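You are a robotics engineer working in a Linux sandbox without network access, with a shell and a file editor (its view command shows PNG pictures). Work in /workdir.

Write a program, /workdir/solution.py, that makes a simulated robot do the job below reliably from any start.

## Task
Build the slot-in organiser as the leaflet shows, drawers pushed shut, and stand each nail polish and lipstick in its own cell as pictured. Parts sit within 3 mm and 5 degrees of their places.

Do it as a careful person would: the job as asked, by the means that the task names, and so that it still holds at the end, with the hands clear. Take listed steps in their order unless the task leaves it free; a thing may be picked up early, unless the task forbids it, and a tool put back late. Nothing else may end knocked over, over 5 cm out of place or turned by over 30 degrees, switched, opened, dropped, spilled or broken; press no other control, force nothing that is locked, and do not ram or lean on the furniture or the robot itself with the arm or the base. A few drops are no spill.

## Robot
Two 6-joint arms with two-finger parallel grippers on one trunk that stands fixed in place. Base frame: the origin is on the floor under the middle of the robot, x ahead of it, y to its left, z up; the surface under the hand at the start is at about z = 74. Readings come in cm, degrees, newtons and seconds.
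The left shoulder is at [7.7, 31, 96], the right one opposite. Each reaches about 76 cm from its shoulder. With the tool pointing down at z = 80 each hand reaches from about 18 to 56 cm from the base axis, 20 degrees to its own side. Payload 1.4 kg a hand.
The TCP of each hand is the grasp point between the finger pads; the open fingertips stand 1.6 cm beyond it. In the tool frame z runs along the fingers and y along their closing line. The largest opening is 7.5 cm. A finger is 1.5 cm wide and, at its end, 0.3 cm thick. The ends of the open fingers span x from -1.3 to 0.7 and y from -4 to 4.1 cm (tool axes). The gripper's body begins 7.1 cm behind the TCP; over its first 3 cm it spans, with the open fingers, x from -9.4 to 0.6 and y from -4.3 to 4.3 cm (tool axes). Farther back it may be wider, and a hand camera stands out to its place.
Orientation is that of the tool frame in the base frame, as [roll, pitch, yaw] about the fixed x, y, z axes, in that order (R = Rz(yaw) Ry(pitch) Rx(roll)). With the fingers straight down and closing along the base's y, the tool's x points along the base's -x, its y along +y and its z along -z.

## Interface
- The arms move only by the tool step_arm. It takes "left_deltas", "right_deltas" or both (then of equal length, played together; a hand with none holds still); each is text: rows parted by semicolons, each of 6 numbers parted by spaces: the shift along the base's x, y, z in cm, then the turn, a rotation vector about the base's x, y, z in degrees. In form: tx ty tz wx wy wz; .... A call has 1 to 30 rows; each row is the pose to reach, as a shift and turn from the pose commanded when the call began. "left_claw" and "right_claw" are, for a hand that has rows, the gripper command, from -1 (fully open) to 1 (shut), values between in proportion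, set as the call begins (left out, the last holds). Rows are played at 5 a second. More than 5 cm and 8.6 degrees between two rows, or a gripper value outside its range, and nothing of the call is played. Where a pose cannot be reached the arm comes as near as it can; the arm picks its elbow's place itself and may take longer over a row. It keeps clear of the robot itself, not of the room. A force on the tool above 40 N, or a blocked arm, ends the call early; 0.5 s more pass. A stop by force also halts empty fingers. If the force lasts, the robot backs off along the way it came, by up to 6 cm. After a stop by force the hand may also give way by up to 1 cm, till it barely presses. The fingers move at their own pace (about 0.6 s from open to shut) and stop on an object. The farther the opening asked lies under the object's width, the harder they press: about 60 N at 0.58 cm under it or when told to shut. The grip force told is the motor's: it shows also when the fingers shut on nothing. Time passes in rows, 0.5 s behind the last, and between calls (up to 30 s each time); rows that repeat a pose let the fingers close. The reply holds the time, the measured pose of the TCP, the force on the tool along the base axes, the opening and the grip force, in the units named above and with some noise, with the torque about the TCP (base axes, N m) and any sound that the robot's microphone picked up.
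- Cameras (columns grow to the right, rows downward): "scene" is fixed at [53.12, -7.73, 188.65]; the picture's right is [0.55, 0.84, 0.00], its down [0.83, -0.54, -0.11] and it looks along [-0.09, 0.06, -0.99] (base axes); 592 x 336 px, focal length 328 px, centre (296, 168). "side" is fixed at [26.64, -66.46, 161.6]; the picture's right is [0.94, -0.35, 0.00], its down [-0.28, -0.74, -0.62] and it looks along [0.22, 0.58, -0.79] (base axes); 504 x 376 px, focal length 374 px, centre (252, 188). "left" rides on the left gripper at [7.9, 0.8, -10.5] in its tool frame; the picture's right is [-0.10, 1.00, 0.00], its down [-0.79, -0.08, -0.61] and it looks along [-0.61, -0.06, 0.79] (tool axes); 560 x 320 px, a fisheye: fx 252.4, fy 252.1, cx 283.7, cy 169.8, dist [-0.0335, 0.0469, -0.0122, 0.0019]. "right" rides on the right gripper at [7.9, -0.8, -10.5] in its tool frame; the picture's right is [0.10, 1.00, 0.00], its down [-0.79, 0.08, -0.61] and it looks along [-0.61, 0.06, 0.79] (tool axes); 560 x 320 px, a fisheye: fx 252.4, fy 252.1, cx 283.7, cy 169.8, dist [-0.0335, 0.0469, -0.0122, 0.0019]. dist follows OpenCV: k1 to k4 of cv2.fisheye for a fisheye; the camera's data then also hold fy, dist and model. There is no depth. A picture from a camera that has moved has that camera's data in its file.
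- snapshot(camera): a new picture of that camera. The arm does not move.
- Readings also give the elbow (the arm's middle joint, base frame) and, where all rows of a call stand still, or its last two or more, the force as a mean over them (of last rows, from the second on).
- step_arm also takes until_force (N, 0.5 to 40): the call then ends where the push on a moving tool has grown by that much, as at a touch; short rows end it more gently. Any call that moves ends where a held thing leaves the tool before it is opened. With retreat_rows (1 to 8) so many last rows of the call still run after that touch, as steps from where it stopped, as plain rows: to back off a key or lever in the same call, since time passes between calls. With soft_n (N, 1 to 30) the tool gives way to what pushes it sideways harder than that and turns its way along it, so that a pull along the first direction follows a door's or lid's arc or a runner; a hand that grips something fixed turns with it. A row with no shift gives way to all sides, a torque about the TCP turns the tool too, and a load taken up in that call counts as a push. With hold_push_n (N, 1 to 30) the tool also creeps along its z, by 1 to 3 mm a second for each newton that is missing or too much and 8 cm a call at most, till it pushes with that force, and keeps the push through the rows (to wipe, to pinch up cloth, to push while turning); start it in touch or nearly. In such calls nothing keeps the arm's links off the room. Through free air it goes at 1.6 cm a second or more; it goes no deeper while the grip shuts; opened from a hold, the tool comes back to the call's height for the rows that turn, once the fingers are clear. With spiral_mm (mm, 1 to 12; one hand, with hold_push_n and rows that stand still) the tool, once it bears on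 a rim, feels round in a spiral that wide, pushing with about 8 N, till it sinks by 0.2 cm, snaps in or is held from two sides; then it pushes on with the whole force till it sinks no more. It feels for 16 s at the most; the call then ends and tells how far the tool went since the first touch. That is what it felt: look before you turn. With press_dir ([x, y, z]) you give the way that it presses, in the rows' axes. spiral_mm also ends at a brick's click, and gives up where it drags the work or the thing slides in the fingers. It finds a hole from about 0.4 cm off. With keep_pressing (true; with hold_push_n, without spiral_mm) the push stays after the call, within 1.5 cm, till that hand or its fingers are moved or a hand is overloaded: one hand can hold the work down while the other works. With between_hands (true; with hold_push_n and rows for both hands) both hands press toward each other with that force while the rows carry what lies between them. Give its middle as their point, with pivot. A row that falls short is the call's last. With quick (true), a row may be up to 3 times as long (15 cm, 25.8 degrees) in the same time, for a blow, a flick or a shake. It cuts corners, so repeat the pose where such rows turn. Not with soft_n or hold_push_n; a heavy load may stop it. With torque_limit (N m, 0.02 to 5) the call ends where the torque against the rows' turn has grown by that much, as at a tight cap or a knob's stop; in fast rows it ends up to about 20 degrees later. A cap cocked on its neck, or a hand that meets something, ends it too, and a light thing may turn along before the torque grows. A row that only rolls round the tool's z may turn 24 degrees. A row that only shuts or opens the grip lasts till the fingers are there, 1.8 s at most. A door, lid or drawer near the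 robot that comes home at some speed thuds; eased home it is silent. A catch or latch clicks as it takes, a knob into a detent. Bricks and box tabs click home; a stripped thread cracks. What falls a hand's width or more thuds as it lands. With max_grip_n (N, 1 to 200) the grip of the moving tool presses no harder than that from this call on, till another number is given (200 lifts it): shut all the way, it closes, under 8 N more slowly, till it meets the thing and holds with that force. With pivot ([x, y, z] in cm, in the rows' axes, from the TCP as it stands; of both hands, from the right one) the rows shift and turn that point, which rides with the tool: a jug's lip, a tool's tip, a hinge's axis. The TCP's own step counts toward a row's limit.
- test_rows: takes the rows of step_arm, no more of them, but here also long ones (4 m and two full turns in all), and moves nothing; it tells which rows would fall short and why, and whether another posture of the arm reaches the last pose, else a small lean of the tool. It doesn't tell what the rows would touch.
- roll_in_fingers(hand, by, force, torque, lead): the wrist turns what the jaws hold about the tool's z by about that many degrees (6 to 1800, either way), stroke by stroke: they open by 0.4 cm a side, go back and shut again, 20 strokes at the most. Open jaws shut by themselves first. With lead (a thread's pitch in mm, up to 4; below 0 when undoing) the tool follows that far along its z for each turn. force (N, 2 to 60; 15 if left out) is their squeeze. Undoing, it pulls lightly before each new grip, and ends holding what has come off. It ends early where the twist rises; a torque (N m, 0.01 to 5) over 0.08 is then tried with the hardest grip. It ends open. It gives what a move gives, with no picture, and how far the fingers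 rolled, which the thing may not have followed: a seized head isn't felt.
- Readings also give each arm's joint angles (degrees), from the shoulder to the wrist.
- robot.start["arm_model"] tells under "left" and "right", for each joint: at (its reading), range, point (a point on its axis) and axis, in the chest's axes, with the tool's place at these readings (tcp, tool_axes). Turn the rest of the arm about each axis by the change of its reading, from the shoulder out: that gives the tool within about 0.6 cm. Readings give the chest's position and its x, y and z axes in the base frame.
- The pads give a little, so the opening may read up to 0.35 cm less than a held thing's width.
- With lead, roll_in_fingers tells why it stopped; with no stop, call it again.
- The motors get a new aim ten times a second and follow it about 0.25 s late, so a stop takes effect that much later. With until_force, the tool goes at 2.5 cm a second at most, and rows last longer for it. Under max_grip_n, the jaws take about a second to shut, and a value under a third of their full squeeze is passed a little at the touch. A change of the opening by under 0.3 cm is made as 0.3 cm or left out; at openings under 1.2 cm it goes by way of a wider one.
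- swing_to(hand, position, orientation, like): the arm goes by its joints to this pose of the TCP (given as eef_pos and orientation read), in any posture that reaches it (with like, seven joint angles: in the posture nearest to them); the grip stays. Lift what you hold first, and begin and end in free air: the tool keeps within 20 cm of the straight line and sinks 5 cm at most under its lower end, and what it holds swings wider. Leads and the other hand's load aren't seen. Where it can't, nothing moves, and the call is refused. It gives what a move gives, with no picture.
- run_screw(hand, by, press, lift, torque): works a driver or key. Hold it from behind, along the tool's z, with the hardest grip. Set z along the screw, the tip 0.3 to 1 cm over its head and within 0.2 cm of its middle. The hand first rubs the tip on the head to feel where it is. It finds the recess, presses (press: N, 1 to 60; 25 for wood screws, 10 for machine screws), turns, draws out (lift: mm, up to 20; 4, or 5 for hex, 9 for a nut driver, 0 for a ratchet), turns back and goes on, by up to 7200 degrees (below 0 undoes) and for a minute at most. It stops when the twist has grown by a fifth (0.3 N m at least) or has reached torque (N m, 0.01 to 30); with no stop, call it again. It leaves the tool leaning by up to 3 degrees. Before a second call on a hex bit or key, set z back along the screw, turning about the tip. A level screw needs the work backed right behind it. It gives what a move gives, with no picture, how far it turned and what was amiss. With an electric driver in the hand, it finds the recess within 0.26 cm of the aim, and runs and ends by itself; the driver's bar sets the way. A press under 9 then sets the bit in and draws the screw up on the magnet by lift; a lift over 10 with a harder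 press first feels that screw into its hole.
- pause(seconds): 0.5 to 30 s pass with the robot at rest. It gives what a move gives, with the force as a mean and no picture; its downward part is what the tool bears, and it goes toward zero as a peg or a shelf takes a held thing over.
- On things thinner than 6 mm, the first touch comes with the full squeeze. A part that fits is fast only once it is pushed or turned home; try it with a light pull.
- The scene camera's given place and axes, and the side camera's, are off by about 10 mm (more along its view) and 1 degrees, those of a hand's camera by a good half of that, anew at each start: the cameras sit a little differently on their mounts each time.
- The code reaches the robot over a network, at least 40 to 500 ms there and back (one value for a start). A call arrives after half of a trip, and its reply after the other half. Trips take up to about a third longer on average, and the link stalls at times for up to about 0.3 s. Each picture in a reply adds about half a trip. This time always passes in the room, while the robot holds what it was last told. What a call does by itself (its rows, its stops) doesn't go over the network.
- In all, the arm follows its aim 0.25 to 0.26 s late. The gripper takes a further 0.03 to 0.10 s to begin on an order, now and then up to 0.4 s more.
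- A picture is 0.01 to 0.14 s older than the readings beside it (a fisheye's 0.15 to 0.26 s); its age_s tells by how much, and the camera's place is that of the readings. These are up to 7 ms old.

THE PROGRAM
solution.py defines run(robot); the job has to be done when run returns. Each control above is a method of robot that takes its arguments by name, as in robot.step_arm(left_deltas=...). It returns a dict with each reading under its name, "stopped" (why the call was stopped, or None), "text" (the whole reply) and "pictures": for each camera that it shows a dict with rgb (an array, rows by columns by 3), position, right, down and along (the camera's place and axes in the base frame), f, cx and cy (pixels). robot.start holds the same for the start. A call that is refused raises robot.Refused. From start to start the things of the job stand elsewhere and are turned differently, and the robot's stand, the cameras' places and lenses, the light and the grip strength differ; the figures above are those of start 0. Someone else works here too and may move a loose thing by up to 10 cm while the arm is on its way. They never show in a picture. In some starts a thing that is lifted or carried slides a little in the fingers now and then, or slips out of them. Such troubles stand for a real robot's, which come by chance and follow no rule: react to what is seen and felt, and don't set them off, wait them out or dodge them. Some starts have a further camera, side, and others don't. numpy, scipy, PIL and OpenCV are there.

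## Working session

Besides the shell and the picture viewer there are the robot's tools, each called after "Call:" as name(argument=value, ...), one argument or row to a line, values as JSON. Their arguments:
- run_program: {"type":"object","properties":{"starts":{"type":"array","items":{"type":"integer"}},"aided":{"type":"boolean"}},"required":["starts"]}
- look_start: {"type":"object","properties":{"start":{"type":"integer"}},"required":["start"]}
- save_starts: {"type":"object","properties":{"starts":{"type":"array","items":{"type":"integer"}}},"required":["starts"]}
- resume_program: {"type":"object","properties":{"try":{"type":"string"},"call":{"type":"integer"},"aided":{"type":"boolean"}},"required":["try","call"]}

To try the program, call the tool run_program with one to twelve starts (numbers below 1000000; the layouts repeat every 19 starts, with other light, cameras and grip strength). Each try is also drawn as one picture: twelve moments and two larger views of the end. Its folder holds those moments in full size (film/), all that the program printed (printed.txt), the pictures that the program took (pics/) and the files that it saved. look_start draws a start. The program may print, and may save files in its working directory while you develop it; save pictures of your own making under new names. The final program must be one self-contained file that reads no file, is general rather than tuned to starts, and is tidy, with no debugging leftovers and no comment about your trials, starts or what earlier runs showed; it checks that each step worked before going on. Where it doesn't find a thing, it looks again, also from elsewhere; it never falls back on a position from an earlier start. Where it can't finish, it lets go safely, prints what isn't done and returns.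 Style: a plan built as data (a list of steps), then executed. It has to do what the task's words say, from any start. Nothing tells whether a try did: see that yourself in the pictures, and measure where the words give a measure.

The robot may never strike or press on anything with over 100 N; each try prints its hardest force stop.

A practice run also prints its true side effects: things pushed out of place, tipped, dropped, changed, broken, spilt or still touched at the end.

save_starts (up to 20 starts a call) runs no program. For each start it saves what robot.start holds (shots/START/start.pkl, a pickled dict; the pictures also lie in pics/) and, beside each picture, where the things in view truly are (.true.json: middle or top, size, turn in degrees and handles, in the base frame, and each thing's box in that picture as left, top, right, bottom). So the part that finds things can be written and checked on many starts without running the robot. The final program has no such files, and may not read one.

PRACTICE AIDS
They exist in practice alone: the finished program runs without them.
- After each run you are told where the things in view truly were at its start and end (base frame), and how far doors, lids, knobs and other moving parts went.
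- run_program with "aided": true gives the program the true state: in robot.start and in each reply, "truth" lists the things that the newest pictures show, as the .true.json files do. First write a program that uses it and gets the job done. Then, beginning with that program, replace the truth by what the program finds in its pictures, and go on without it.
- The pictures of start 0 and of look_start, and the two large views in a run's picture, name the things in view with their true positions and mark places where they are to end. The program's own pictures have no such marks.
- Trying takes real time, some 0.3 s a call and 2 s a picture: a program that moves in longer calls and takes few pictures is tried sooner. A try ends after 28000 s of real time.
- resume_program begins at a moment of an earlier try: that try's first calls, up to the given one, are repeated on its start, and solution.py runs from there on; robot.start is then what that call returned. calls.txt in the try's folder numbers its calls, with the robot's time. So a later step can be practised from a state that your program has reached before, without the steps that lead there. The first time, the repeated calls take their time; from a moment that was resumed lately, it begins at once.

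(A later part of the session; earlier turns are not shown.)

```bash
cd /workdir && cat src/65_find.py src/70_grasp.py src/72_motion.py
```

```text
# ----------------------------------------------------------------------------------------------
# Finding things in a whole picture
# ----------------------------------------------------------------------------------------------

WORK_AREA = box(20, 85, -80, 70, 0, 0)[:, :2]
TABLE_COLOUR = np.array([138.0, 150.0, 147.0], np.float32)


def table_tint(picture):
    """How the table's colour in a picture differs from its true one; nothing if little of the table shows."""
    spots = apply(inv(picture.T), list(itertools.product(range(38, 80), range(-70, 70), [TABLE])))
    pixels = picture.project(spots)
    colours = picture.colours(pixels[picture.inside(pixels) & (spots[:, 2] > 1)])
    colours = colours[(colours.max(1) > 80) & (colours[:, 0] < 1.15 * colours[:, 1])]
    if len(colours) < 500:
        return []
    usual = np.median(colours, 0)
    for _ in range(6):
        ratio = np.log((colours + 1) / (usual + 1))
        level = ratio.mean(1)
        weight = np.exp(-((ratio - level[:, None]) ** 2).sum(1) / 0.06**2 - (level / 0.35) ** 2) + 1e-9
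        usual = weight @ colours / weight.sum()
    return [(usual / TABLE_COLOUR).astype(np.float32)]


def disc(radius):
    return cv2.getStructuringElement(cv2.MORPH_ELLIPSE, (2 * radius + 1,) * 2)


class Search:
    """One picture taken from a known place, and the parts of it that are hidden or already accounted for."""

    def __init__(self, world, picture, T):
        self.world, self.picture, self.T, self.back = world, picture, T, inv(T)
        self.view = Body(picture, Node(T))
        self.pixels = np.stack(np.meshgrid(*map(np.arange, picture.size)), -1)
        ground = self.ground(self.pixels, TABLE + 2)[..., :2]
        self.area = picture.inside(self.pixels, 1) & ((ground > WORK_AREA[0]) & (ground < WORK_AREA[1])).all(-1)
        self.screens = [Body(Gripper(arm.opening), Node(arm.T)) for arm in world.arms]
        self.hidden, self.taken = ~picture.inside(self.pixels, 1), np.zeros(self.area.shape, bool)
        for arm, screen in zip(world.arms, self.screens):
            for lump in screen.what.lumps:
                self.hidden |= self.mask(apply(arm.T, lump.points), 2)
            for ball in arm.balls(arm.T, arm.opening):
                if ball[3] > 2 and np.linalg.norm(ball[:3] - T[:3, 3]) > 18:
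                    self.hidden |= self.mask(ball[:3] + 0.75 * ball[3] * corners(box(-1, 1, -1, 1, -1, 1)))

    def ground(self, pixels, height):
        """Where the rays of pixels meet a level plane."""
        rays = self.picture.rays(pixels) @ self.T[:3, :3].T
        return self.T[:3, 3] + rays * (height - self.T[2, 3]) / np.minimum(rays[..., 2:], -0.05)

    def figure(self, points):
        """The outline, in pixels, of the convex body round points of the room."""
        P = apply(self.back, points)
        if self.picture.fisheye:
            P = ((P[:, None] + P) / 2).reshape(-1, 3)
        P = P[P[:, 2] > 0.5]
        return cv2.convexHull(self.picture.project(P).astype(np.float32))[:, 0] if len(P) > 2 else None

    def mask(self, points, wider=0):
        mask, figure = np.zeros(self.area.shape, np.uint8), self.figure(points)
        if figure is not None:
            cv2.fillConvexPoly(mask, np.rint(np.clip(figure, -3000, 3000)).astype(np.int32), 1)
        return cv2.dilate(mask, disc(wider)) > 0

    def claim(self, thing):
        points = thing.shape.skin if isinstance(thing.shape, Round) else corners(thing.shape.hull)
        if thing in self.world.fixtures:
            points = (thing.shape.skin - thing.middle) * (0.8, 0.8, 0.6) + thing.middle
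            points = points[ConvexHull(points).vertices]
        self.taken |= self.mask(apply(thing.T, points), 1)

    def from_above(self, image, height):
        """An image of the picture laid out on a level plane: one cell for each centimetre of x and y."""
        spots = np.stack(np.meshgrid(np.arange(100), np.arange(200) - 100, [height], indexing="ij"), -1)[:, :, 0]
        P = apply(self.back, spots)
        pixels = self.picture.project(P)
        shown = self.picture.inside(pixels, 1) & (P[..., 2] > 1)
        return np.uint8(shown & (self.picture.colours(pixels, np.float32(image * ~self.hidden)) > 0.5))

    def table(self):
        """The cells of the table that show bare."""
        bare = cv2.morphologyEx(self.from_above(likeness("table", self.picture.rgb), TABLE), cv2.MORPH_OPEN, disc(1))
        patches, count = ndimage.label(bare)
        large = 1 + np.flatnonzero(ndimage.sum(bare, patches, range(1, count + 1)) > 150)
        return np.argwhere(np.isin(patches, large)) - (0, 100)

    def fixtures(self):
        """Boxes round the large pale things on the table."""
        rgb = self.picture.rgb
        pale = (rgb.max(-1) > 100) & (likeness("table", rgb) < 0.3) & (likeness("wood", rgb) < 0.6) & ~self.taken
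        cells = self.from_above(pale & (likeness("rose", rgb) < 0.5), TABLE + 3)
        cells *= self.world.on_table(np.moveaxis(np.indices(cells.shape), 0, -1) - (0, 100)) > 2
        cells = cv2.morphologyEx(cv2.morphologyEx(cells, cv2.MORPH_OPEN, disc(1)), cv2.MORPH_CLOSE, disc(2))
        found = []
        for outline in cv2.findContours(cells, cv2.RETR_EXTERNAL, cv2.CHAIN_APPROX_SIMPLE)[0]:
            if cv2.contourArea(outline) > 150:
                filled = np.argwhere(cv2.fillConvexPoly(np.zeros_like(cells), cv2.convexHull(outline), 1)) - (0, 100)
                strips = [filled[filled[:, 0] // 3 == row] for row in np.unique(filled[:, 0] // 3)]
                boxes = [np.c_[[strip.min(0) - 0.5, strip.max(0) + 0.5], [0, 11]] for strip in strips]
                found.append(Thing("fixture", Solid("white", boxes, spacing=9)))
                found[-1].put(None, shift(z=TABLE), np.zeros(6))
        return found

    def guesses(self, thing, stances):
        """Poses at which the thing's figure fills a patch of its colour, the best first, with their merits."""
        unknown = self.hidden | self.taken
        like = seeds = np.float32(likeness(thing.shape.material, self.picture.rgb) * ~unknown)
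        if thing.shape.material == "dark":
            like = np.float32((1 - likeness("table", self.picture.rgb)) * ~unknown)
        inner = np.where(unknown, np.float32(0.4), like)
        patches, _ = ndimage.label(ndimage.binary_dilation((seeds > 0.5) & self.area))
        found = []
        for index, place in enumerate(ndimage.find_objects(patches), 1):
            patch = self.pixels[place][(patches[place] == index) & (seeds[place] > 0.5)]
            for stance, yaws in stances:
                found += self._laid(thing, stance, yaws, patch, inner, like)
        return sorted(found, key=lambda guess: -guess[0])

    def _laid(self, thing, stance, yaws, patch, inner, like):
        middle = apply(stance, thing.shape.skin.mean(0))
        centre = self.ground(patch.mean(0), TABLE + middle[2])
        rim = max(2, round(0.8 * self.picture.f[0] / np.linalg.norm(centre - self.T[:3, 3])))
        found = []
        for yaw in yaws:
            T = flat(*centre, yaw) @ pose(-middle) @ stance
            figure = self.figure(apply(T, thing.shape.skin))
            if figure is None or not 0.15 < len(patch) / (cv2.contourArea(figure) + 1) < 8:
                continue
            corner = np.floor(figure.min(0)).astype(int) - rim
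            size = np.ceil(figure.max(0)).astype(int) + rim + 1 - corner
            stencil = np.zeros(size[::-1], np.uint8)
            cv2.fillConvexPoly(stencil, np.rint((figure - corner) * 16).astype(np.int32), 1, shift=4)
            ring = cv2.dilate(stencil, disc(rim)) - stencil
            play = np.abs(np.ptp(patch, axis=0) - np.ptp(figure, axis=0)).astype(int) // 2 + 2 * rim + size // 6
            merit = 0
            for image, kernel, sign in ((inner, cv2.erode(stencil, np.ones((2, 2))), 1), (like, ring, -1)):
                window = cv2.warpAffine(image, np.c_[np.eye(2), play - corner], tuple((size + 2 * play).tolist()))
                merit += sign * cv2.matchTemplate(window, np.float32(kernel / max(1, kernel.sum())), cv2.TM_CCORR)
            _, best, _, at = cv2.minMaxLoc(merit)
            found.append((best, pose(self.ground(patch.mean(0) + at - play, centre[2]) - centre) @ T))
        return found

    def fitted(self, thing, T):
        """A resting pose drawn onto the picture's edges, and the share of its edges that the picture bears out."""
        if thing.shape.material != "dark":
            middle = apply(T, thing.middle)
            rise = self.world.floor(middle) - TABLE
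            T = pose((middle - self.T[:3, 3]) * rise / (middle[2] - self.T[2, 3])) @ T
        node, fit = Node(T), Fit()
        fit.tie(node, None, T, [0.6, 0.6, 0.02, 0.1, 0.1, 5], pose(thing.middle, T[:3, :3].T))
        fit.see(self.view, [Body(thing.shape, node)], self.screens)
        fit.sweep(8, 300).refine()
        return node.T, fit.support()[0]

    def find(self, thing, stances, near=None, within=1e3):
        """The best pose for a thing with its merit (2 at best), or None."""
        tried = []
        for merit, T in self.guesses(thing, stances):
            if merit < 0.3 or len(tried) > 3:
                break
            close = near is None or np.linalg.norm(apply(T, thing.middle)[:2] - near[:2]) < within
            if close and all(max(apart(T, U) / np.array([2, 25])) > 1 for _, U, _ in tried):
                fitted, support = self.fitted(thing, T)
                tried.append((merit + support, T, fitted))
        return max(tried, key=lambda each: each[0])[::2] if tried else None

    def share(self, material, thing):
        """Where the pixels of a material lie that show on a tray, in the tray's axes."""
        shown = self.mask(apply(thing.T, thing.shape.skin)) & ~self.hidden & (likeness(material, self.picture.rgb) > 0.5)
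        return apply(inv(thing.T), self.ground(self.pixels[shown], TABLE + 3))

    def sample(self, thing, T, points):
        """The colours at points of a thing that stands at T, or None if they are mostly out of sight."""
        P = apply(self.back @ T, points)
        pixels = self.picture.project(P)
        shown = self.picture.inside(pixels) & (P[:, 2] > 1) & ~thing.shape.hides(apply(inv(T), self.T[:3, 3]), points)
        shown &= self.picture.colours(pixels, np.float32(self.hidden)) < 0.1
        for other in self.world.near(T[:3, 3]):
            if other is not thing:
                shown &= ~other.shape.hides(apply(inv(other.T), self.T[:3, 3]), apply(inv(other.T) @ T, points))
        return self.picture.colours(pixels[shown]) if shown.mean() > 0.3 else None

    def facing(self, thing, T):
        """How well the picture agrees that a thing faces as it does at T, by its knob, label or groove; 0 if these
        are out of sight."""
        along = np.linspace(-1, 1, 20)[:, None] * (1, 0, 0)
        if thing.shape is DRAWER:
            mark, plain = 0.4 * along + (0, -4.5, 2.92), 0.5 * along + 2.2 * np.sign(along) + (0, -4.5, 2.92)
        elif thing.shape is DECK:
            mark, plain = 2.6 * along + (0, -4.72, 2.3), 1.5 * along + 5.5 * np.sign(along) + (0, -4.72, 2.3)
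        else:
            mark, plain = (8 * along + (0, y, BASE_TOP + 0.02) for y in (GROOVE_Y, GROOVE_Y + 1.2))
        mark, plain = self.sample(thing, T, mark), self.sample(thing, T, plain)
        if mark is None or plain is None:
            return 0.0
        if thing.shape is DRAWER:
            return likeness("wood", mark).mean() - likeness("wood", plain).mean() - 0.2
        return 0.85 - np.median(mark[:, 0]) / np.median(plain[:, 0])


# ----------------------------------------------------------------------------------------------
# Ways to hold each kind of part
# ----------------------------------------------------------------------------------------------


def grasp(point, yaw=0.0, lean=0.0, slant=0.0):
    """The tool's pose with the fingertips at a point. At yaw 0 the fingers close along y; they lean in the plane
    of their pads and slant out of it."""
    return pose(point) @ turn(z=yaw) @ turn(x=slant) @ turn(y=lean) @ DOWN @ shift(z=-TIP)


class Grasps:
    """The grasps of one kind of part. Each spot is (point, yaw, cost); turns are those that leave the part alike."""

    def __init__(self, shape, spots, width, opening, slant=0, turns=(0,), ease=1.0):
        self.width, self.opening = width, opening
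        bulk = hand_balls(opening)[hand_balls(opening)[:, 3] > 1]
        rows = [(point, yaw + flip, lean, cost + (lean / 18) ** 2)
                for point, yaw, cost in spots for flip in (0, 180)[:1 + (len(turns) < 3)] for lean in range(-40, 41, 5)]
        rows = [row for row in rows if gaps_to_boxes(moved(grasp(*row[:3]), bulk), np.eye(4), shape.boxes).min() > 0.6]
        slants = np.linspace(-slant, slant, 9 if slant else 1)
        self.points, self.costs = np.array([row[0] for row in rows]), np.array([row[3] for row in rows])
        self.held = np.array([grasp(*row[:3]) for row in rows])
        self.taken = np.array([[grasp(*row[:3], angle) for angle in slants] for row in rows])
        self.slant_costs = (slants / 7) ** 2 / ease
        self.turns = np.array([turn(z=angle) for angle in turns])


def along_top(xs, z):
    return [((x, 0, z), 0, 0.15 * abs(x)) for x in xs]


BOTH_WAYS, ALL_ROUND = (0, 180), range(0, 360, 15)
GRASPS = {shape: Grasps(shape, *ways) for shape, *ways in [
    (BACK, along_top((-6, -3, 0, 3, 6), 4.0), 0.6, 2.4, 12, BOTH_WAYS),
    (SIDE, along_top((-2.5, 0, 1.2), 4.0), 0.6, 2.4, 12),
    (LONG, along_top((-6.5, -2.2, 2.2, 6.5), 1.8), 0.4, 2.0, 12, BOTH_WAYS),
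    (SHORT, along_top((-2.1, 2.1), 1.9), 0.4, 2.0, 12, BOTH_WAYS),
    (DECK, [((x, -4.3, 1.7), 0, 0.4 * abs(x)) for x in (-2.2, 0, 2.2)], 0.8, 2.8, 36, (0,), 6),
    (DRAWER, [((0, -3.17, 3.15), 0, 0)], 0.3, 2.4, 24, (0,), 3),
    (BASE, [((0, y, BASE_TOP), 90, 0.1 * abs(y)) for y in (-3.5, -0.7, 2.2)], 0.4, 2.0, 16),
    (RACK, [((0, RAILS["middle divider"][2], TRAY_FLOOR), 0, 0)], 1.2, 2.8, 16),
    *[(SHAPES[name], [((0, 0, 5.8), 0, 0)], 1.48, 3.6, 0, ALL_ROUND) for name in POLISHES],
    *[(SHAPES[name], [((0, 0, 5.2), 0, 0)], 2.2, 4.0, 0, ALL_ROUND) for name in LIPSTICKS]]}

# A way to carry a part: the arm, the grasp, and the part's turn and the slant as it is taken and its turn as it is set.
Hold = collections.namedtuple("Hold", "cost arm index take slant give")


def strain(arm, poses, lift=0.0):
    """How much it costs an arm to be at true poses, and above them by a lift; infinite where it cannot."""
    slack = arm.slack(arm.reading(poses))
    if lift:
        slack = np.minimum(slack, arm.slack(arm.reading(shift(z=lift) @ poses)))
    return np.where(slack > 0.7, 2.0 / np.maximum(slack, 0.1) ** 2, np.inf)


def taking(arm, shape, T):
    """The costs of taking a part that stands at one pose or many, by turn, grasp and slant."""
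    ways = GRASPS[shape]
    return strain(arm, T[..., None, None, None, :, :] @ (ways.turns[:, None, None] @ ways.taken), 2) + ways.slant_costs


def giving(arm, shape, frames, offsets):
    """The costs of bringing a part to each offset from one frame or many, by turn and grasp."""
    ways = GRASPS[shape]
    held = ways.turns[:, None] @ ways.held
    return np.max([strain(arm, frames[..., None, None, :, :] @ (at @ held)) for at in offsets], 0)


def crowding(world, costs, poses, opening, but):
    """Adds to finite costs for a hand that comes close to other things; infinite where it touches them."""
    costs, finite = costs.copy(), np.isfinite(costs)
    if finite.any():
        gap = world.room(poses[finite], hand_balls(opening), but)
        costs[finite] += np.where(gap > 0.1, 0.8 / np.maximum(gap, 0.1), np.inf)
    return costs


def choose(world, thing, frame, offsets, but=(), arms=None):
    """The best way to carry a thing from where it stands through offsets from a frame, or None."""
    ways, holds, but = GRASPS[thing.shape], [], [thing, *but]
    for arm in arms or world.arms:
        take, give = taking(arm, thing.shape, thing.T), giving(arm, thing.shape, frame, offsets)
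        rough = take.min((0, 2)) + give.min(0) + ways.costs
        idle = np.argsort(rough)[min(40, np.isfinite(rough).sum()):]
        take[:, idle], give[:, idle] = np.inf, np.inf
        take = crowding(world, take, thing.T @ ways.turns[:, None, None] @ ways.taken, ways.opening, but)
        give = crowding(world, give, frame @ offsets[-1] @ ways.turns[:, None] @ ways.held, ways.width + 1.2, but)
        total = take.min((0, 2)) + give.min(0) + ways.costs
        index = np.argmin(total)
        turned, slant = np.unravel_index(np.argmin(take[:, index]), take[:, index].shape)
        holds.append(Hold(total[index], arm, index, ways.turns[turned], slant, ways.turns[np.argmin(give[:, index])]))
    best = min(holds, key=lambda hold: hold.cost)
    return best if np.isfinite(best.cost) else None


# ----------------------------------------------------------------------------------------------
# Ways through the room, and places to look from
# ----------------------------------------------------------------------------------------------

LIFTS = sorted(itertools.product((0, 4, 8, 13, 19), repeat=2), key=sum)
ARMS_APART = 6.0
AIMS = np.array([turn(z=bearing) @ turn(y=tilt) @ turn(z=roll) @ DOWN for bearing in range(0, 360, 20)
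                 for tilt in (10, 25, 40, 55, 70, 82) for roll in range(0, 360, 30)])


def by_joints(arm, waypoints):
    """True poses, a few degrees of the joints apart, through some waypoints."""
    joints = [np.clip(arm.solve(arm.reading(T))[0], *LIMITS.T) for T in waypoints]
    poses = []
    for a, b in zip(joints, joints[1:]):
        count = math.ceil(np.abs((b - a) / (3, 3, 3, 5, 5, 8)).max() - 1e-3)
        poses += [arm.true(arm.links(q)[0]) for q in np.linspace(a, b, count + 1)[1:]]
    return poses or [waypoints[-1]]


def between_arms(world, arm, poses):
    """The gap to the other arm at each pose."""
    other = world.other(arm)
    balls = other.laden(other.T)[::-1]
    return np.array([gaps_to_balls(arm.laden(T), balls).min() for T in poses])


def route(world, arm, goal, alone):
    """The lowest way to a pose that keeps well clear of everything, or else the clearest; None if all touch."""
    def gaps(poses):
        gap = world.gaps(np.vstack([arm.laden(T) for T in poses])).reshape(len(poses), -1).min(1)
        return gap if alone else np.minimum(gap, between_arms(world, arm, poses) - ARMS_APART + 2.5)

    def raised(T, height):
        return arm.within_reach(shift(z=height) @ T) if height else T

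    start, best = arm.true(arm.aim), (-np.inf, None)
    ends = gaps([start, goal])
    tucked = np.r_[arm.solve(arm.aim)[0][0] / 2 + arm.solve(goal)[0][0] / 2, REST[1:]]
    ways = [[raised(start, up), raised(goal, down)] for up, down in LIFTS]
    ways += [[raised(start, lift), arm.true(arm.links(tucked)[0]), raised(goal, lift)] for lift in (0, 5, 12)]
    for way in ways:
        poses = by_joints(arm, [start, *way, goal])
        gone = cdist([T[:3, 3] for T in poses], [start[:3, 3], goal[:3, 3]])
        gap, wanted = gaps(poses), np.minimum(2.5, (ends + 0.3 * gone).min(1)) - 0.25
        if (gap > np.minimum(0.4, wanted)).all() and (gap - wanted).min() > best[0]:
            best = ((gap - wanted).min(), poses)
        if best[0] > 0:
            break
    return best[1]


def travel(world, arm, goal):
    """Takes a hand to a pose by a clear way; an empty other hand makes room."""
    other = world.other(arm)
    poses = route(world, arm, goal, alone=not other.holds and not resting(other))
    if poses and not other.holds and between_arms(world, arm, poses).min() < ARMS_APART:
        rest(world, other)
    if not poses:
        raise Failed(f"no clear way for the {arm.name} hand")
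    arm.trim *= 0.5
    world.move(arm, poses, 3.0, 7.0, rest=3)


def resting(arm):
    return np.abs(arm.joints - REST).max() < 5


def rest(world, arm):
    if not resting(arm):
        poses = route(world, arm, arm.true(arm.links(REST)[0]), alone=False)
        if not poses:
            raise Failed(f"no clear way back for the {arm.name} hand")
        world.move(arm, poses, 3.0, 7.0, rest=2)


def vantage(world, arm, points, far=24.0, height=50.0, across=None, spare=()):
    """A pose from which a hand's camera sees points from about this far and this many degrees above, if it can
    along a level direction, and that leaves room for the other hand at some spare poses; with its cost."""
    target, other = points.mean(0), world.other(arm)
    poses = np.vstack([pose(target) @ AIMS @ shift(0.45 * d - 7.9, 0, 10.5 - 0.89 * d) for d in far + np.array([-3, 2, 8, 15])])
    sight = target - (poses @ arm.mount)[:, :3, 3]
    distance = np.linalg.norm(sight, axis=1)
    costs = strain(arm, poses) + np.abs(distance - far) / 6 + ((np.arcsin(-sight[:, 2] / distance) / RAD - height) / 20) ** 2
    costs += np.abs(arm.solve(poses)[0][:, 5] - arm.joints[5]) / 200
    if across is not None:
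        costs += 2.5 * (1 - np.abs(unit(sight[:, :2]) @ unit(across[:2])))
    order = np.argsort(costs)[:min(400, np.isfinite(costs).sum())]
    order = order[world.room(poses[order], hand_balls(round(arm.opening, 1))) > 3]
    screens = [(thing.shape, thing.T) for thing in world.near(target, 10)]
    busy = np.zeros((0, 4))
    if other.holds or len(spare):
        screens.append((Gripper(other.opening), other.T))
        busy = np.vstack([other.laden(T)[::-1] for T in [other.T, *spare]])
    found = []
    for k in order:
        if len(busy) and gaps_to_balls(arm.balls(poses[k], arm.opening), busy).min() < ARMS_APART + 0.5:
            continue
        eye = (poses[k] @ arm.mount)[:3, 3]
        hidden = np.any([shape.hides(apply(inv(T), eye), apply(inv(T), points)) for shape, T in screens], 0)
        found.append((costs[k] + 5 * np.mean(hidden), k))
        if len(found) > 40:
            break
    cost, k = min(found, default=(np.inf, 0))
    return cost, poses[k]


def look_from(world, arms, points, **wishes):
    """Takes the hand that does it best to a place from which it sees points."""
    (cost, T), arm = min(((vantage(world, arm, points, **wishes), arm) for arm in arms), key=lambda each: each[0][0])
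    if not np.isfinite(cost):
        raise Failed("no place to look from")
    travel(world, arm, T)
    if not arm.holds:
        world.grip(arm, OPEN)
    return arm
```

```bash
cd /workdir && cat src/75_survey.py src/80_strokes.py
```

```text
# ----------------------------------------------------------------------------------------------
# Finding the things
# ----------------------------------------------------------------------------------------------

ROUGH = np.array([1.2, 1.2, 0.05, 0.2, 0.2, 4.0])
FOUND = 1.0


def stances(thing):
    """The ways in which a thing may rest, each with the yaws at which its outline differs."""
    if isinstance(thing.shape, Round):
        return [(np.eye(4), [0])]
    return [(np.eye(4), range(0, 90 if thing.shape is DRAWER else 180, 10))]


def top_points(thing):
    return apply(thing.T, corners(thing.shape.hull)[1::2] * (1.02, 1.02, 1.05))


def searching(world, picture, T, but=()):
    """A search in which the things already known are accounted for."""
    search = Search(world, picture, T)
    for thing in world.known() + world.fixtures:
        if thing not in but and thing.shape not in (TRAY, RACK):
            search.claim(thing)
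    return search


def pick_out(search, thing, least=FOUND, **where):
    """Looks for a thing in a picture, and takes over its pose if it shows well enough."""
    merit, T = search.find(thing, stances(thing), **where) or (0, None)
    if merit > least:
        thing.put(None, T, ROUGH)
        search.claim(thing)
    return merit > least


def alike(thing, T):
    """The poses at which a thing has the same outline as at T."""
    middle, steps = ((0, 0.79, 0), 90) if thing.shape is DRAWER else ((0, 0, 0), 180)
    return [T @ about(middle, (0, 0, angle)) for angle in range(0, 360, steps)]


def read_scene(world):
    """Finds the table, the trays, what else stands there and the parts in the fixed camera's picture."""
    picture = world.picture("scene", balance=True)
    search, rack, tray = Search(world, picture, picture.T), world["rack"], world["tray"]
    world.top = ConvexHull(search.table()).equations
    if not (pick_out(search, rack, 0.6) and pick_out(search, tray, 0.6)):
        raise Failed("the trays are not to be seen")
    if len(search.share("wood", rack)) > len(search.share("wood", tray)):
        rack.at, tray.at = tray.at, rack.at
    if np.sum(search.share("white", rack)[:, 1]) < 0:
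        rack.at = rack.at @ turn(z=180)
    for name, (_, x, y) in RAILS.items():
        world[name].put(rack, shift(x, y, TRAY_FLOOR), [0.3, 0.15, 0.03, 2.0, 0.2, 0.5])
    world.fixtures = search.fixtures()
    search = searching(world, picture, picture.T, but=[world[name] for name in RAILS])
    pick_out(search, world["deck"], near=tray.centre, within=20)
    for thing in world.things.values():
        if thing.at is None:
            pick_out(search, thing)


def inspect(world, thing, height=52):
    """Looks at a thing whose place is roughly known with a hand's camera, and finds where and which way round it
    stands. Gives the search in that picture, or None if the thing does not show there."""
    far, before = 22 + 0.4 * np.ptp(thing.shape.hull, axis=0).max(), thing.at
    arm = look_from(world, [arm for arm in world.arms if not arm.holds], top_points(thing), far=far, height=height,
                    across=thing.T[:3, 1] if thing.shape is DECK else None)
    picture, riders = world.hand_picture(arm, balance=True), [other for other in world.known() if other.on is thing]
    search = Search(world, picture, arm.T @ arm.mount)
    for other in world.known():
        if other is not thing and other.shape is thing.shape:
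            search.claim(other)
    ways = [(np.eye(4), yaw_of(before) + np.arange(-20, 21, 5))] if riders else stances(thing)
    found, sights = search.find(thing, ways, near=thing.centre, within=14), []
    for T in [before] + [min(alike(thing, T), key=lambda each: apart(each, before)[1]) for T in (found or ())[1:]]:
        thing.put(None, T, ROUGH)
        sight = Sight(world, {arm: picture}, [thing] + riders).fit()
        sights.append((sight.last.support()[0], T, sight))
    _, thing.at, sight = max(sights, key=lambda each: each[0])
    if thing.shape in (BASE, DECK, DRAWER) and not riders:
        search, poses = Search(world, picture, sight.views[arm].T), alike(thing, sight.nodes[thing].T)
        marks = np.array([search.facing(thing, T) for T in poses])
        if marks.max() < 0.08 and np.sort(marks)[-2] > -0.08:
            thing.at = before
            return None
        sight.nodes[thing].T = thing.at = poses[np.argmax(marks)]
    earlier = min(alike(thing, before), key=lambda each: apart(each, thing.at)[1])
    if (np.array(apart(earlier, thing.at)) < (5, 10)).all():
        thing.put(None, earlier, ROUGH / (1, 1, 1, 1, 1, 4))
    if not sight.settle().settle().adopt().sure(thing):
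        thing.put(None, before, ROUGH)
        return None
    return searching(world, picture, arm.T @ arm.mount)


def survey(world):
    """Sets up the cameras and finds every part."""
    for arm in world.arms:
        if not world.calibrate(arm, [(arm.lens, arm.opening)]):
            world.calibrate(arm, [(world.picture(arm.name), arm.opening)])
        world.move(arm, by_joints(arm, [arm.T, arm.links(REST)[0]]), 3.0, 7.0)
    read_scene(world)
    seen, shifts = [], []
    for thing in map(world.things.get, ["rack", "deck", "base"] + DRAWERS):
        before = thing.centre
        search = inspect(world, thing) or inspect(world, thing, 35) or inspect(world, thing, 70)
        if not search:
            raise Failed(f"the {thing.name} is not where it was seen")
        seen.append(thing)
        shifts.append((thing.centre - before + world.scene_shift) * (1, 1, 0))
        change, world.scene_shift = np.median(shifts, 0) - world.scene_shift, np.median(shifts, 0)
        world.top[:, 2] -= world.top[:, :2] @ change[:2]
        for other in world.known() + world.fixtures:
            if other not in seen and other.on is None:
                other.at = pose(change) @ other.at
        for other in world.things.values():
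            if other.at is None and pick_out(search, other):
                seen.append(other)
    missing = [thing.name for thing in world.things.values() if thing.at is None]
    if missing:
        raise Failed("not found: " + ", ".join(missing))


# ----------------------------------------------------------------------------------------------
# How each part is worked into its place. Poses, pushes (N) and spots are in the axes of that place.
# ----------------------------------------------------------------------------------------------

# The part goes to a pose and pushes there at one of its spots, while it is shaken by so much along and about its
# axes; afterwards that spot has to lie under a height. The first stroke of each list is in free air.
Stroke = collections.namedtuple("Stroke", "at push spot rows shake under",
                                defaults=((0, 0, 0), (0, 0, 0), 5, (0, 0, 0, 0, 0, 0), np.inf))


def back_panel_strokes(end, face):
    """A lower corner finds the groove, slides to its end, and the rest of the edge follows it down."""
    corner = np.array([10.1 * end, 0.3 * face, 0])
    tilted, pitched = about(corner, (-6 * face, 4 * end, 0)), about(corner, (0, 4 * end, 0))
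    return [Stroke(shift(-0.45 * end, -0.3 * face, 1.5) @ tilted),
            Stroke(shift(-0.45 * end, -0.3 * face, 0.7) @ tilted, (0, 0, -1.2), corner),
            Stroke(shift(-0.45 * end, 0.15 * face, 0.4) @ tilted, (0, 1.2 * face, -1.2), corner, 8),
            Stroke(shift(-0.2 * end, 0, 0.1) @ pitched, (1.0 * end, 0, -1.2), corner, 6, under=0.55),
            Stroke(shift(0.1 * end, 0, 0) @ about(corner, (0, 2.6 * end, 0)), (2.0 * end, 0, -1.5), corner, 6),
            Stroke(shift(0.1 * end, 0, 0), (2.0 * end, 0, -3), (0, 0, 0), 12, (0, 0, 0, 2, 0, 1)),
            Stroke(np.eye(4), (0, 0, -6), (0, 0, 0), 10, (0.2, 0, 0, 2, 0, 0.7))]


def side_panel_strokes(end, face):
    """The panel's body finds the back panel's slot, sinks to its floor, and slides forward till its own slot drops
    over the back panel."""
    joint = np.array([GROOVE_Y - SIDE_Y, 0, 0])
    edge = np.array([2.3, 0.3 * face, 0])
    rolled, pitched = about(edge, (-6 * face, 0, 0)), about(joint, (0, 4, 0))
    return [Stroke(shift(1.3, -0.3 * face, 6.7) @ rolled),
            Stroke(shift(1.3, -0.3 * face, 5.9) @ rolled, (0, 0, -1.2), edge),
            Stroke(shift(1.3, 0.15 * face, 5.7) @ rolled, (0, 1.2 * face, -1.2), edge, 8),
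            Stroke(shift(1.3, 0, 5.2), (0, 0, -1.2), edge, 10, (0, 0.15, 0, 1.5, 0, 1), under=5.7),
            Stroke(shift(1.3, 0, 2.9) @ pitched, (0, 0, -1.2), edge, 8, under=3.5),
            Stroke(shift(-0.15, 0, 2.7) @ pitched, (-1.2, 0, -1.2), joint, 10),
            Stroke(shift(0, 0, 2.2), (-0.5, 0, -1.2), joint, 20, (0.1, 0.25, 0, 1.5, 0, 0), under=2.7),
            Stroke(shift(0, 0, 0.6), (0, 0, -1.5), (0, 0, 0), 10, (0, 0, 0, 1.5, 1.5, 0)),
            Stroke(np.eye(4), (0, 0, -1.5), (0, 0, 0), 24, (0.2, 0, 0, 1.5, 1.5, 3.5)),
            Stroke(np.eye(4), (0, 0, -6), (0, 0, 0), 10, (0, 0, 0, 1, 1, 1))]


def deck_strokes(end, face):
    """The deck comes down on the panels and is shaken till their edges enter its grooves."""
    return [Stroke(shift(z=1.5)),
            Stroke(shift(z=0.4), (0, 0, -1.5)),
            Stroke(np.eye(4), (0, 0, -1.5), (0, 0, 0), 30, (0.3, 0.3, 0, 0, 0, 1.5)),
            Stroke(np.eye(4), (0, 0, -5), (0, 0, 0), 10, (0.1, 0.1, 0, 1, 1, 0.5))]


def long_divider_strokes(end, face):
    """One end dips into the well and finds its notch from inside; then the other end is shaken into its own."""
    tip = np.array([8.85 * end, 0, 0])
    pitched = about(tip, (0, 6 * end, 0))
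    return [Stroke(shift(-0.8 * end, 0, 3.0) @ pitched),
            Stroke(shift(-0.8 * end, 0, 1.4) @ pitched),
            Stroke(shift(0.05 * end, 0, 1.4) @ pitched, (1.2 * end, 0, 0), tip + UP, 20, (0, 0.3, 0, 0, 0, 0)),
            Stroke(shift(0.05 * end, 0, 1.4), (1.5 * end, 0, -1), tip, 24, (0, 0, 0, 0, 0, 2)),
            Stroke(np.eye(4), (0, 0, -1.5), (0, 0, 0), 10, (0, 0, 0, 2, 1, 0.5)),
            Stroke(np.eye(4), (0, 0, -5), (0, 0, 0), 6)]


def short_divider_strokes(end, face):
    """The divider's body finds the long divider's slot; one end dips and finds its notch, and the other follows."""
    edge, tip = np.array([0.9 * end, 0.2 * face, 0]), np.array([4.15 * end, 0, 0])
    rolled, pitched = about(edge, (-7 * face, 0, 0)), about(edge, (0, 8 * end, 0))
    return [Stroke(shift(-0.9 * end, -0.2 * face, 3.7) @ rolled),
            Stroke(shift(-0.9 * end, -0.2 * face, 2.9) @ rolled, (0, 0, -1.2), edge),
            Stroke(shift(-0.9 * end, 0.15 * face, 2.7) @ rolled, (0, 1.2 * face, -1.2), edge, 8),
            Stroke(shift(-0.9 * end, 0, 2.1) @ pitched, (0, 0, -1.2), edge, 10, (0, 0.15, 0, 1.5, 0, 1), under=2.7),
            Stroke(shift(0, 0, 2.1) @ pitched, (1.2 * end, 0, 0), tip + UP, 20, (0, 0, 0, 0, 0, 3)),
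            Stroke(shift(0, 0, 1.3), (1.0 * end, 0, -1.2), (0, 0, 0), 14, (0, 0, 0, 1.5, 0, 1.5)),
            Stroke(shift(0, 0, 0.5), (0, 0, -1.2), (0, 0, 0), 16, (0.2, 0, 0, 1.5, 1.5, 0)),
            Stroke(np.eye(4), (0, 0, -5), (0, 0, 0), 8, (0, 0, 0, 1, 1, 1))]


def drawer_strokes(end, face):
    """The drawer's rear edge is set on the base's lip, and the drawer slides in as far as the fingers allow."""
    heel = np.array([0, 4.9, 0])
    raised = about(heel, (6, 0, 0))
    return [Stroke(shift(0, -10.3, 0.7) @ raised),
            Stroke(shift(0, -9.0, 0.45) @ raised),
            Stroke(shift(0, -8.9, -0.05) @ raised, (0, 0, -0.8), heel),
            Stroke(shift(0, -8.6, -0.05), (0, 0.5, -0.8), heel),
            Stroke(shift(0, -7.4, -0.05), (0, 0.7, -0.5), heel, 18, (0.25, 0, 0, 0, 0, 0)),
            Stroke(shift(0, -3.2, 0), (0, 0.5, 0), heel, 14, (0, 0, 0, 0, 0, 1))]


def bottle_strokes(end, face):
    return [Stroke(shift(z=3.8)), Stroke(shift(z=0.3), rows=8), Stroke(np.eye(4), (0, 0, -1))]


STROKES = {BACK: back_panel_strokes, SIDE: side_panel_strokes, DECK: deck_strokes, LONG: long_divider_strokes,
           SHORT: short_divider_strokes, DRAWER: drawer_strokes,
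           **{SHAPES[name]: bottle_strokes for name in POLISHES + LIPSTICKS}}


def stations(shape):
    """Where a part is, untilted, at the first and at the last of its strokes."""
    strokes = STROKES[shape](0, 0)
    return [pose(strokes[0].at[:3, 3]), strokes[-1].at]


def place_on_base(name):
    parent, at = PLACES[name]
    return at if parent == "base" else place_on_base(parent) @ at
```

```bash
cd /workdir && cat src/82_handling.py src/85_steps.py
```

```text
# ----------------------------------------------------------------------------------------------
# Taking, dragging and setting down
# ----------------------------------------------------------------------------------------------

IN_HAND = np.array([0.4, 0.05, 0.4, 1.2, 4.0, 1.0])
STANDING = np.array([0.3, 0.3, 0.05, 0.2, 0.2, 2.0])
SEATED = np.array([0.03, 0.03, 0.03, 0.3, 0.1, 0.1])


class Lost(Failed):
    """A thing is not where it was taken to be."""

    def __init__(self, thing):
        super().__init__(f"the {thing.name} is not where it was")
        self.thing = thing


def company(world, *things):
    """These things, what carries them, and their neighbours."""
    group = list(things) + world.near(things[-1].centre, 7)
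    for thing in group:
        if isinstance(thing.on, Thing):
            group.append(thing.on)
    return list(dict.fromkeys(group))


def behold(world, arms, *things):
    """Looks at things and their neighbours; the last of them has to show."""
    sight = world.look(arms, company(world, *things)).adopt()
    if not sight.sure(things[-1], pieces=8):
        raise Lost(things[-1])
    return sight


def reach_for(world, arm, thing, grip, push=(0, 0, 0)):
    """Brings the open fingers round a thing, to a grip given in its axes, and shuts them."""
    ways = GRASPS[thing.shape]
    top = thing.shape.hull[1, 2] if thing.shape is not RACK else TRAY_FLOOR + 3 * (world["middle divider"].on is thing)
    depth = (max(top, 1.3) - apply(grip, TIP * UP)[2] + 0.5) / -grip[2, 2] + 0.3
    travel(world, arm, arm.within_reach(shift(z=1.5) @ thing.T @ grip @ shift(z=-depth - 2.5)))
    thing.spread = np.maximum(thing.spread, STANDING * (thing.on is None))
    behold(world, [arm], thing)
    world.grip(arm, ways.opening)
    for _ in range(3):
        world.glide(arm, [thing.T @ grip @ shift(z=-depth)])
        behold(world, [arm], thing)
        if apart(arm.T, thing.T @ grip @ shift(z=-depth))[0] < 0.6:
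            break
    world.move(arm, [thing.T @ grip], 0.6, push=push, spot=TIP * UP)
    before = arm.T
    world.grip(arm, 0)
    if not -0.35 < arm.opening - ways.width < 0.35:
        world.grip(arm, ways.opening)
        world.move(arm, [arm.T @ shift(z=-depth - 1)])
        raise Failed(f"the fingers did not shut on the {thing.name}")
    return before


def pick(world, thing, hold):
    """Takes a thing and lifts it clear of what it stood on."""
    arm, ways = hold.arm, GRASPS[thing.shape]
    grip = hold.take @ ways.taken[hold.index, hold.slant]
    miss = offset(thing.T @ grip, reach_for(world, arm, thing, grip)) * (1, 0, 1, 0, 1, 0)
    thing.put(arm, inv(ways.held[hold.index] @ step(miss)), IN_HAND, pose(ways.points[hold.index]))
    arm.holds = thing
    world.move(arm, [pose(0.9 * (thing.T[:3, 2] + UP)) @ arm.T], 0.5)


def let_go(world, arm, on, spread):
    """Opens the fingers round what they hold, which now rests on something, and draws them back."""
    thing, ways = arm.holds, GRASPS[arm.holds.shape]
    rests, arm.holds = thing.T, None
    thing.put(on, rests if on is None else inv(on.T) @ rests, spread)
    world.relax(arm)
    world.grip(arm, ways.width + 1.2)
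    world.move(arm, [shift(z=0.7) @ arm.T @ shift(z=-3.3)], 0.8)


def parking_spots(world, thing):
    """Free places on the table for a thing, with their costs."""
    yaws = range(0, 360, 30) if thing.shape is DRAWER else [0]
    spots = np.array([(x, y, TABLE + 1) for x in np.arange(26, 60, 2.5) for y in np.arange(-66, 66, 2.5)])
    size = 6.0 if thing.shape is DRAWER else 1.6
    balls = np.c_[spots, np.full(len(spots), size)]
    gap = np.min([gaps_to_boxes(balls, other.T, other.shape.hull[None]) + 2.5 * (other.shape in (TRAY, RACK))
                  for other in world.known() + world.fixtures if other is not thing], 0)
    gap = np.minimum(gap, gaps_to_balls(balls, world.kept_free) + 2.5) if len(world.kept_free) else gap
    free = (gap > 3.2) & (world.on_table(spots) > size + 2)
    costs = 12 / gap + 0.04 * np.linalg.norm(spots - thing.centre, axis=1)
    return (np.array([flat(x, y, TABLE, yaw) for x, y, _ in spots[free] for yaw in yaws]),
            np.repeat(costs[free], len(yaws)))


def park(world, thing):
    """Sets a bottle or a drawer down at a free place from which it can be taken to where it belongs."""
    ways, (spots, costs), lifted = GRASPS[thing.shape], parking_spots(world, thing), [shift(z=2), np.eye(4)]
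    goal = world.site @ place_on_base(thing.name)
    there = {arm: giving(arm, thing.shape, spots, lifted).min(1) + ways.costs for arm in world.arms}
    now = np.min([(there[arm] + taking(arm, thing.shape, thing.T).min((0, 2))).min(1) for arm in world.arms], 0)
    later = np.min([(there[arm] + giving(arm, thing.shape, goal, stations(thing.shape)).min(0)).min(1)
                    for arm in world.arms], 0)
    costs = costs + now + np.minimum(later, 8 + 0.2 * np.linalg.norm(spots[:, :3, 3] - goal[:3, 3], axis=1))
    for k in np.argsort(costs)[:min(8, np.isfinite(costs).sum())]:
        hold = choose(world, thing, spots[k], lifted)
        if hold:
            pick(world, thing, hold)
            return set_down(world, hold.arm, spots[k] @ hold.give)
    raise Failed(f"no free place for the {thing.name}")


def set_down(world, arm, T):
    thing = arm.holds
    travel(world, arm, shift(z=2) @ T @ inv(thing.at))
    world.look([arm], company(world, thing)).adopt()
    world.move(arm, [shift(z=0.4) @ T @ inv(thing.at)], 0.6)
    world.move(arm, [T @ inv(thing.at)], 0.15, push=-1.5 * UP)
    let_go(world, arm, None, ROUGH / 2)
    thing.at = flat(*thing.at[:2, 3], TABLE, yaw_of(thing.at))
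    behold(world, [arm], thing)


def in_the_way(world, balls, margin=1.0):
    return [thing for thing in world.small() if gaps_to_boxes(balls, thing.T, thing.shape.hull[None]).min() < margin]


def clear(world, balls, but=()):
    """Parks the bottles and drawers that stand among some balls."""
    kept, world.kept_free = world.kept_free, np.vstack([world.kept_free, balls])
    try:
        for thing in in_the_way(world, balls):
            if thing not in but:
                park(world, thing)
    finally:
        world.kept_free = kept


def glide_path(start, goal, via=None, long_way=False):
    """Poses on the table from one to another: straight, or by a point at which all the turning is done."""
    angle = wrap(yaw_of(goal) - yaw_of(start))
    angle -= long_way * math.copysign(360, angle)
    marks = [np.r_[start[:2, 3], 0], np.r_[goal[:2, 3], angle]]
    if via is not None:
        marks[1:1] = [np.r_[via, 0], np.r_[via, angle]]
    rows = [marks[0]]
    for a, b in zip(marks, marks[1:]):
        rows += list(np.linspace(a, b, math.ceil(np.linalg.norm((b - a) / (2.5, 2.5, 12))) + 1)[1:])
    return np.array([flat(x, y, TABLE, yaw_of(start) + yaw) for x, y, yaw in rows])


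def drags(world, thing, path, crowded):
    """The cheapest series of grips that drag a thing along a path: their cost, and for each the arm, the grip and
    the poses."""
    ways, but = GRASPS[thing.shape], [thing, world["middle divider"]] + world.small()
    grips = ways.taken.reshape(-1, 4, 4)
    fixed = (ways.costs[:, None] + ways.slant_costs).ravel()
    poses = path[:, None] @ grips
    costs = np.array([strain(arm, poses, 1.5) + fixed for arm in world.arms])
    if crowded:
        costs[costs > np.sort(costs, axis=2)[:, :, 150:151]] = np.inf
        costs = np.array([crowding(world, each, shift(z=0.9) @ poses, ways.opening, but) for each in costs])
    plans = {len(path) - 1: (0.0, [])}
    for first in reversed(range(len(path) - 1)):
        worst, plans[first] = np.maximum.accumulate(costs[:, first:], axis=1), (np.inf, [])
        for last in range(first + 1, len(path)):
            side, k = np.unravel_index(np.argmin(worst[:, last - first]), worst[:, 0].shape)
            cost = 3 + worst[side, last - first, k] + plans[last][0]
            if cost < plans[first][0]:
                plans[first] = (cost, [(world.arms[side], grips[k], path[first:last + 1])] + plans[last][1])
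    return plans[0]


def drag(world, thing, arm, grip, path, pull):
    """Pinches a rib of a thing and slides it along a path, pulling with so many newtons."""
    riders = [other for other in world.small() if world.floor(other.centre) > TABLE and thing.shape is RACK
              and (np.abs(apply(inv(thing.T), other.centre)[:2]) < thing.shape.hull[1, :2]).all()]
    swept = [moved(T, thing.balls) for T in path]
    hand = np.vstack([moved(T @ grip @ shift(z=-back), hand_balls(OPEN / 2)) for T in path for back in (0, 3)])
    first = len(hand) // len(path)
    clear(world, np.vstack(swept + [hand]), but=set(riders) - set(in_the_way(world, hand[:first], 0.5)))
    riders = [other for other in riders if other.T[2, 3] > TABLE + 0.25]
    reach_for(world, arm, thing, grip, push=-1.5 * UP)
    before, held = thing.T, inv(arm.T) @ thing.T
    way = pull * unit(path[-1][:3, 3] - path[0][:3, 3])
    try:
        world.move(arm, [T @ inv(held) for T in path[1:]], 0.9, 3.5, push=way - UP, spot=TIP * UP)
    finally:
        now = arm.T @ held
        thing.put(None, flat(*now[:2, 3], TABLE, yaw_of(now)), ROUGH / 2)
        for other in riders:
            other.put(None, thing.T @ inv(before) @ other.T, ROUGH / 2)
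        world.relax(arm)
        world.grip(arm, GRASPS[thing.shape].opening)
        world.move(arm, [arm.within_reach(shift(z=1.5) @ arm.T @ shift(z=-4))])
    behold(world, [arm], thing)


# ----------------------------------------------------------------------------------------------
# The steps of the job
# ----------------------------------------------------------------------------------------------

# Room for the organiser, and in front of it for the drawers to go in.
WORK_ROOM = np.array([(x, y, 2, 3.0) for x in np.linspace(-10, 10, 7) for y in np.linspace(-15, 5, 7)])


def choose_site(world):
    """Decides where the organiser is to stand and how far the rack is to be drawn near, so that every part can be
    carried straight to its place."""
    base, rack = world["base"], world["rack"]
    pulls = np.arange(0, 18, 1.5)
    racks = np.array([rack.T @ shift(y=-pull) for pull in pulls])
    racks = racks[world.on_table(racks[:, :3, 3]) > 6]
    sites = np.array([flat(x, y, TABLE, yaw) for x in np.arange(33, 52, 1.5) for y in range(-28, 13, 2)
                      for yaw in range(-135, -44, 15)])
    rim = np.array([(x, y, 0.5, 0.1) for x in np.linspace(-10.7, 10.7, 7) for y in np.linspace(-5.8, 5.8, 4)])
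    points = np.array([moved(T, rim) for T in sites])
    gap = np.min([gaps_to_boxes(points.reshape(-1, 4), T, hull[None]).reshape(len(sites), -1).min(1) for T, hull in
                  [(racks[-1], RACK.hull)] + [(other.T, other.shape.hull) for other in world.trays() + world.fixtures]], 0)
    free = (gap > 1.5) & (world.on_table(points).min(1) > 1.5)
    sites, costs = sites[free], 4 / gap[free] + np.where(pulls[:len(racks)], 2 + 0.2 * pulls[:len(racks)], 0)[:, None]
    costs = costs + [0.7 * len(in_the_way(world, moved(T, WORK_ROOM))) for T in sites]
    for name in ["deck", *RAILS, *DRAWERS]:
        thing, ways = world[name], []
        starts = racks @ thing.at if thing.on is rack else thing.T[None]
        for arm in world.arms:
            take = taking(arm, thing.shape, starts).min((1, 3)) + GRASPS[thing.shape].costs
            give = giving(arm, thing.shape, sites @ place_on_base(name), stations(thing.shape)).min(1)
            ways.append(((np.minimum(take, 6) if name in DRAWERS else take)[:, None] + give).min(-1))
        costs = costs + np.minimum(*ways)
    if not np.isfinite(costs).any():
        raise Failed("there is no place for the organiser that the hands can reach")
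    near, site = np.unravel_index(np.argmin(costs), costs.shape)
    world.site, world.rack_home, world.rack_near = sites[site], rack.T, racks[near]
    swept = [moved(T, rack.balls) for T in racks[:near + 1]]
    world.kept_free = np.vstack([moved(world.site, WORK_ROOM)] + swept)


def slide(world, thing, goal, pull, vias=(None,)):
    """Drags a thing over the table to a goal."""
    fixed = [thing] + world.small() + [other for other in world.known() if other.on is thing]
    for _ in range(5):
        if (np.array(apart(thing.T, goal)) < (1.5, 6)).all():
            return
        paths = [glide_path(thing.T, goal, via, long_way) for via in vias for long_way in (False, True)[:len(vias)]]
        rooms = [world.room(shift(z=0.2) @ path, thing.balls + (0, 0, 0.5, 0), fixed) for path in paths]
        ranked = [(drags(world, thing, path, False)[0] + 0.1 * len(path) + 0.7 * len(in_the_way(
            world, np.vstack([moved(T, thing.balls) for T in path]))), k)
                  for k, (path, room) in enumerate(zip(paths, rooms)) if room.min() > min(0.6, room[0] - 0.2)]
        plans = (drags(world, thing, paths[k], True) for _, k in sorted(ranked)[:6])
        plan = next((plan for cost, plan in plans if np.isfinite(cost)), None)
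        if not plan:
            raise Failed(f"the {thing.name} cannot be dragged to its place")
        drag(world, thing, *plan[0], pull)
    raise Failed(f"the {thing.name} does not follow the hand")


def set_base(world, base):
    """Drags the base to the site, and clears the room round it."""
    x, y = world.site[:2, 3]
    vias = [None, base.T[:2, 3]] + [(x + dx, y + dy) for dx in (0, 3, 7) for dy in (-5, 0, 5)]
    slide(world, base, world.site, 1.2, vias)
    world.site = base.T
    clear(world, moved(base.T, WORK_ROOM))


def draw_near(world, rack):
    slide(world, rack, world.rack_near, 3.0)


def put_back(world, rack):
    slide(world, rack, world.rack_home, 3.0)


def seat_of(world, thing):
    parent, at = PLACES[thing.name]
    return world[parent].T @ at


def fetch(world, thing):
    """Takes a thing in a grasp that also serves at its place; what hinders that is moved first."""
    for _ in range(4):
        hold = choose(world, thing, seat_of(world, thing), stations(thing.shape))
        if hold:
            return pick(world, thing, hold)
        hold = choose(world, thing, seat_of(world, thing), stations(thing.shape), but=world.small())
        if hold:
            ways = GRASPS[thing.shape]
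            poses = [thing.T @ hold.take @ ways.taken[hold.index, hold.slant],
                     seat_of(world, thing) @ hold.give @ ways.held[hold.index]]
            clear(world, np.vstack([moved(T, hand_balls(ways.opening)) for T in poses]), but=[thing])
        elif thing in world.small():
            park(world, thing)
        else:
            break
    raise Failed(f"the {thing.name} cannot be carried to its place")


def best_strokes(world, arm, thing):
    """The strokes and the turn of the held part that suit the arm and leave the most room."""
    ways, seat, choices = GRASPS[thing.shape], seat_of(world, thing), []
    signs = itertools.product((1, -1), repeat=2) if isinstance(thing.shape, Solid) else [(1, 1)]
    for (end, face), turned in itertools.product(signs, ways.turns):
        strokes = STROKES[thing.shape](end, face)
        poses = np.array([seat @ stroke.at @ turned @ inv(thing.at) for stroke in strokes])
        cost = crowding(world, strain(arm, poses), poses, ways.width + 1.2, [thing]).max()
        lever = np.linalg.norm(apply(turned, thing.pivot[:3, 3])[:2] - np.array(strokes[2].spot)[:2])
        choices.append((cost + 0.05 * lever, strokes, turned))
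    cost, strokes, turned = min(choices, key=lambda choice: choice[0])
    if not np.isfinite(cost):
        raise Failed(f"the {thing.name} is held in a way that does not reach its place")
    return strokes, turned


def work_in(world, arm, seat, turned, stroke):
    """Plays one stroke."""
    thing, shake, push = arm.holds, np.array(stroke.shake, float), np.array(stroke.push, float)
    to_tool = turned @ inv(thing.at)
    start = inv(seat) @ arm.true(arm.aim) @ inv(to_tool)
    rows = np.arange(1, stroke.rows + 1)
    lead = stroke.rows if not shake.any() else max(4, stroke.rows // 2)
    swings = shake * np.sin(2 * math.pi * rows[:, None] / (11, 9, 5, 5, 6, 12)) * ramp(stroke.rows - rows, 0, 2)[:, None]
    poses = [blend(start, stroke.at, min(1, row / lead)) @ about(stroke.spot, swing[3:]) @ pose(swing[:3])
             for row, swing in zip(rows, swings)]
    nudges = 0.5 * np.linalg.norm(push) * unit(np.diff(swings[:, :3], axis=0, prepend=0).round(3))
    world.play(arm, [arm.reading(seat @ T @ to_tool) for T in poses], seat[:3, :3] @ push,
               apply(inv(to_tool), stroke.spot), rest=1, nudges=nudges @ seat[:3, :3].T)
    if apply(inv(seat) @ thing.T @ inv(turned), stroke.spot)[2] > stroke.under:
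        raise Failed(f"the {thing.name} did not sink in")


def watch(world, arm, thing, spare):
    """Brings the other hand's camera to bear on the held part and its place, if there is room for it."""
    other, across = world.other(arm), seat_of(world, thing)[:3, 1 if thing.shape is not DRAWER else 0]
    points = np.vstack([top_points(thing), apply(seat_of(world, thing), corners(thing.shape.hull)[1::2] + 0.1 * UP)])
    try:
        return [arm, look_from(world, [other], points, far=24, height=40, across=across, spare=spare)]
    except Failed:
        return [arm]


def fit_in(world, thing):
    """Fetches a part, works it into its place and lets go of it there."""
    parent, base = world[PLACES[thing.name][0]], world["base"]
    if not isinstance(thing.on, Arm):
        fetch(world, thing)
    arm = thing.on
    strokes, turned = best_strokes(world, arm, thing)

    def wanted(stroke):
        return seat_of(world, thing) @ stroke.at @ turned @ inv(thing.at)

    travel(world, arm, arm.within_reach(shift(z=0.8) @ wanted(strokes[0])))
    eyes = watch(world, arm, thing, [wanted(strokes[-1])])
    base.spread = np.maximum(base.spread, STANDING)
    behold(world, eyes, thing, parent)
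    for _ in range(3):
        world.glide(arm, [wanted(strokes[0])], 0.5, 2)
        behold(world, eyes, thing, parent)
        if (np.array(apart(wanted(strokes[0]), arm.T)) < (0.25, 1.5)).all():
            break
    seat = seat_of(world, thing)
    try:
        for stroke in strokes[1:]:
            work_in(world, arm, seat, turned, stroke)
        base.spread = np.maximum(base.spread, STANDING)
        behold(world, eyes, thing, parent)
        miss = offset(seat_of(world, thing) @ strokes[-1].at @ turned, thing.T)
        if np.abs(miss / SITS[thing.shape]).max() > 1:
            raise Failed(f"the {thing.name} did not go home")
    except Failed:
        if arm.holds:
            world.relax(arm)
            world.move(arm, [pose(seat[:3, :3] @ (strokes[0].at[:3, 3] - (inv(seat) @ thing.T)[:3, 3]) * (1, 1, 1)) @ arm.T], 0.5)
        raise
    let_go(world, arm, parent, SEATED)
    thing.at = PLACES[thing.name][1] @ strokes[-1].at @ turned


SITS = collections.defaultdict(lambda: np.array([0.3, 0.3, 0.2, 4, 2, 3]), {DRAWER: np.array([0.3, 1, 0.3, 4, 4, 4])},
                               ) | {SHAPES[name]: np.array([0.5, 0.5, 0.4, 6, 6, 360]) for name in POLISHES + LIPSTICKS}
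```

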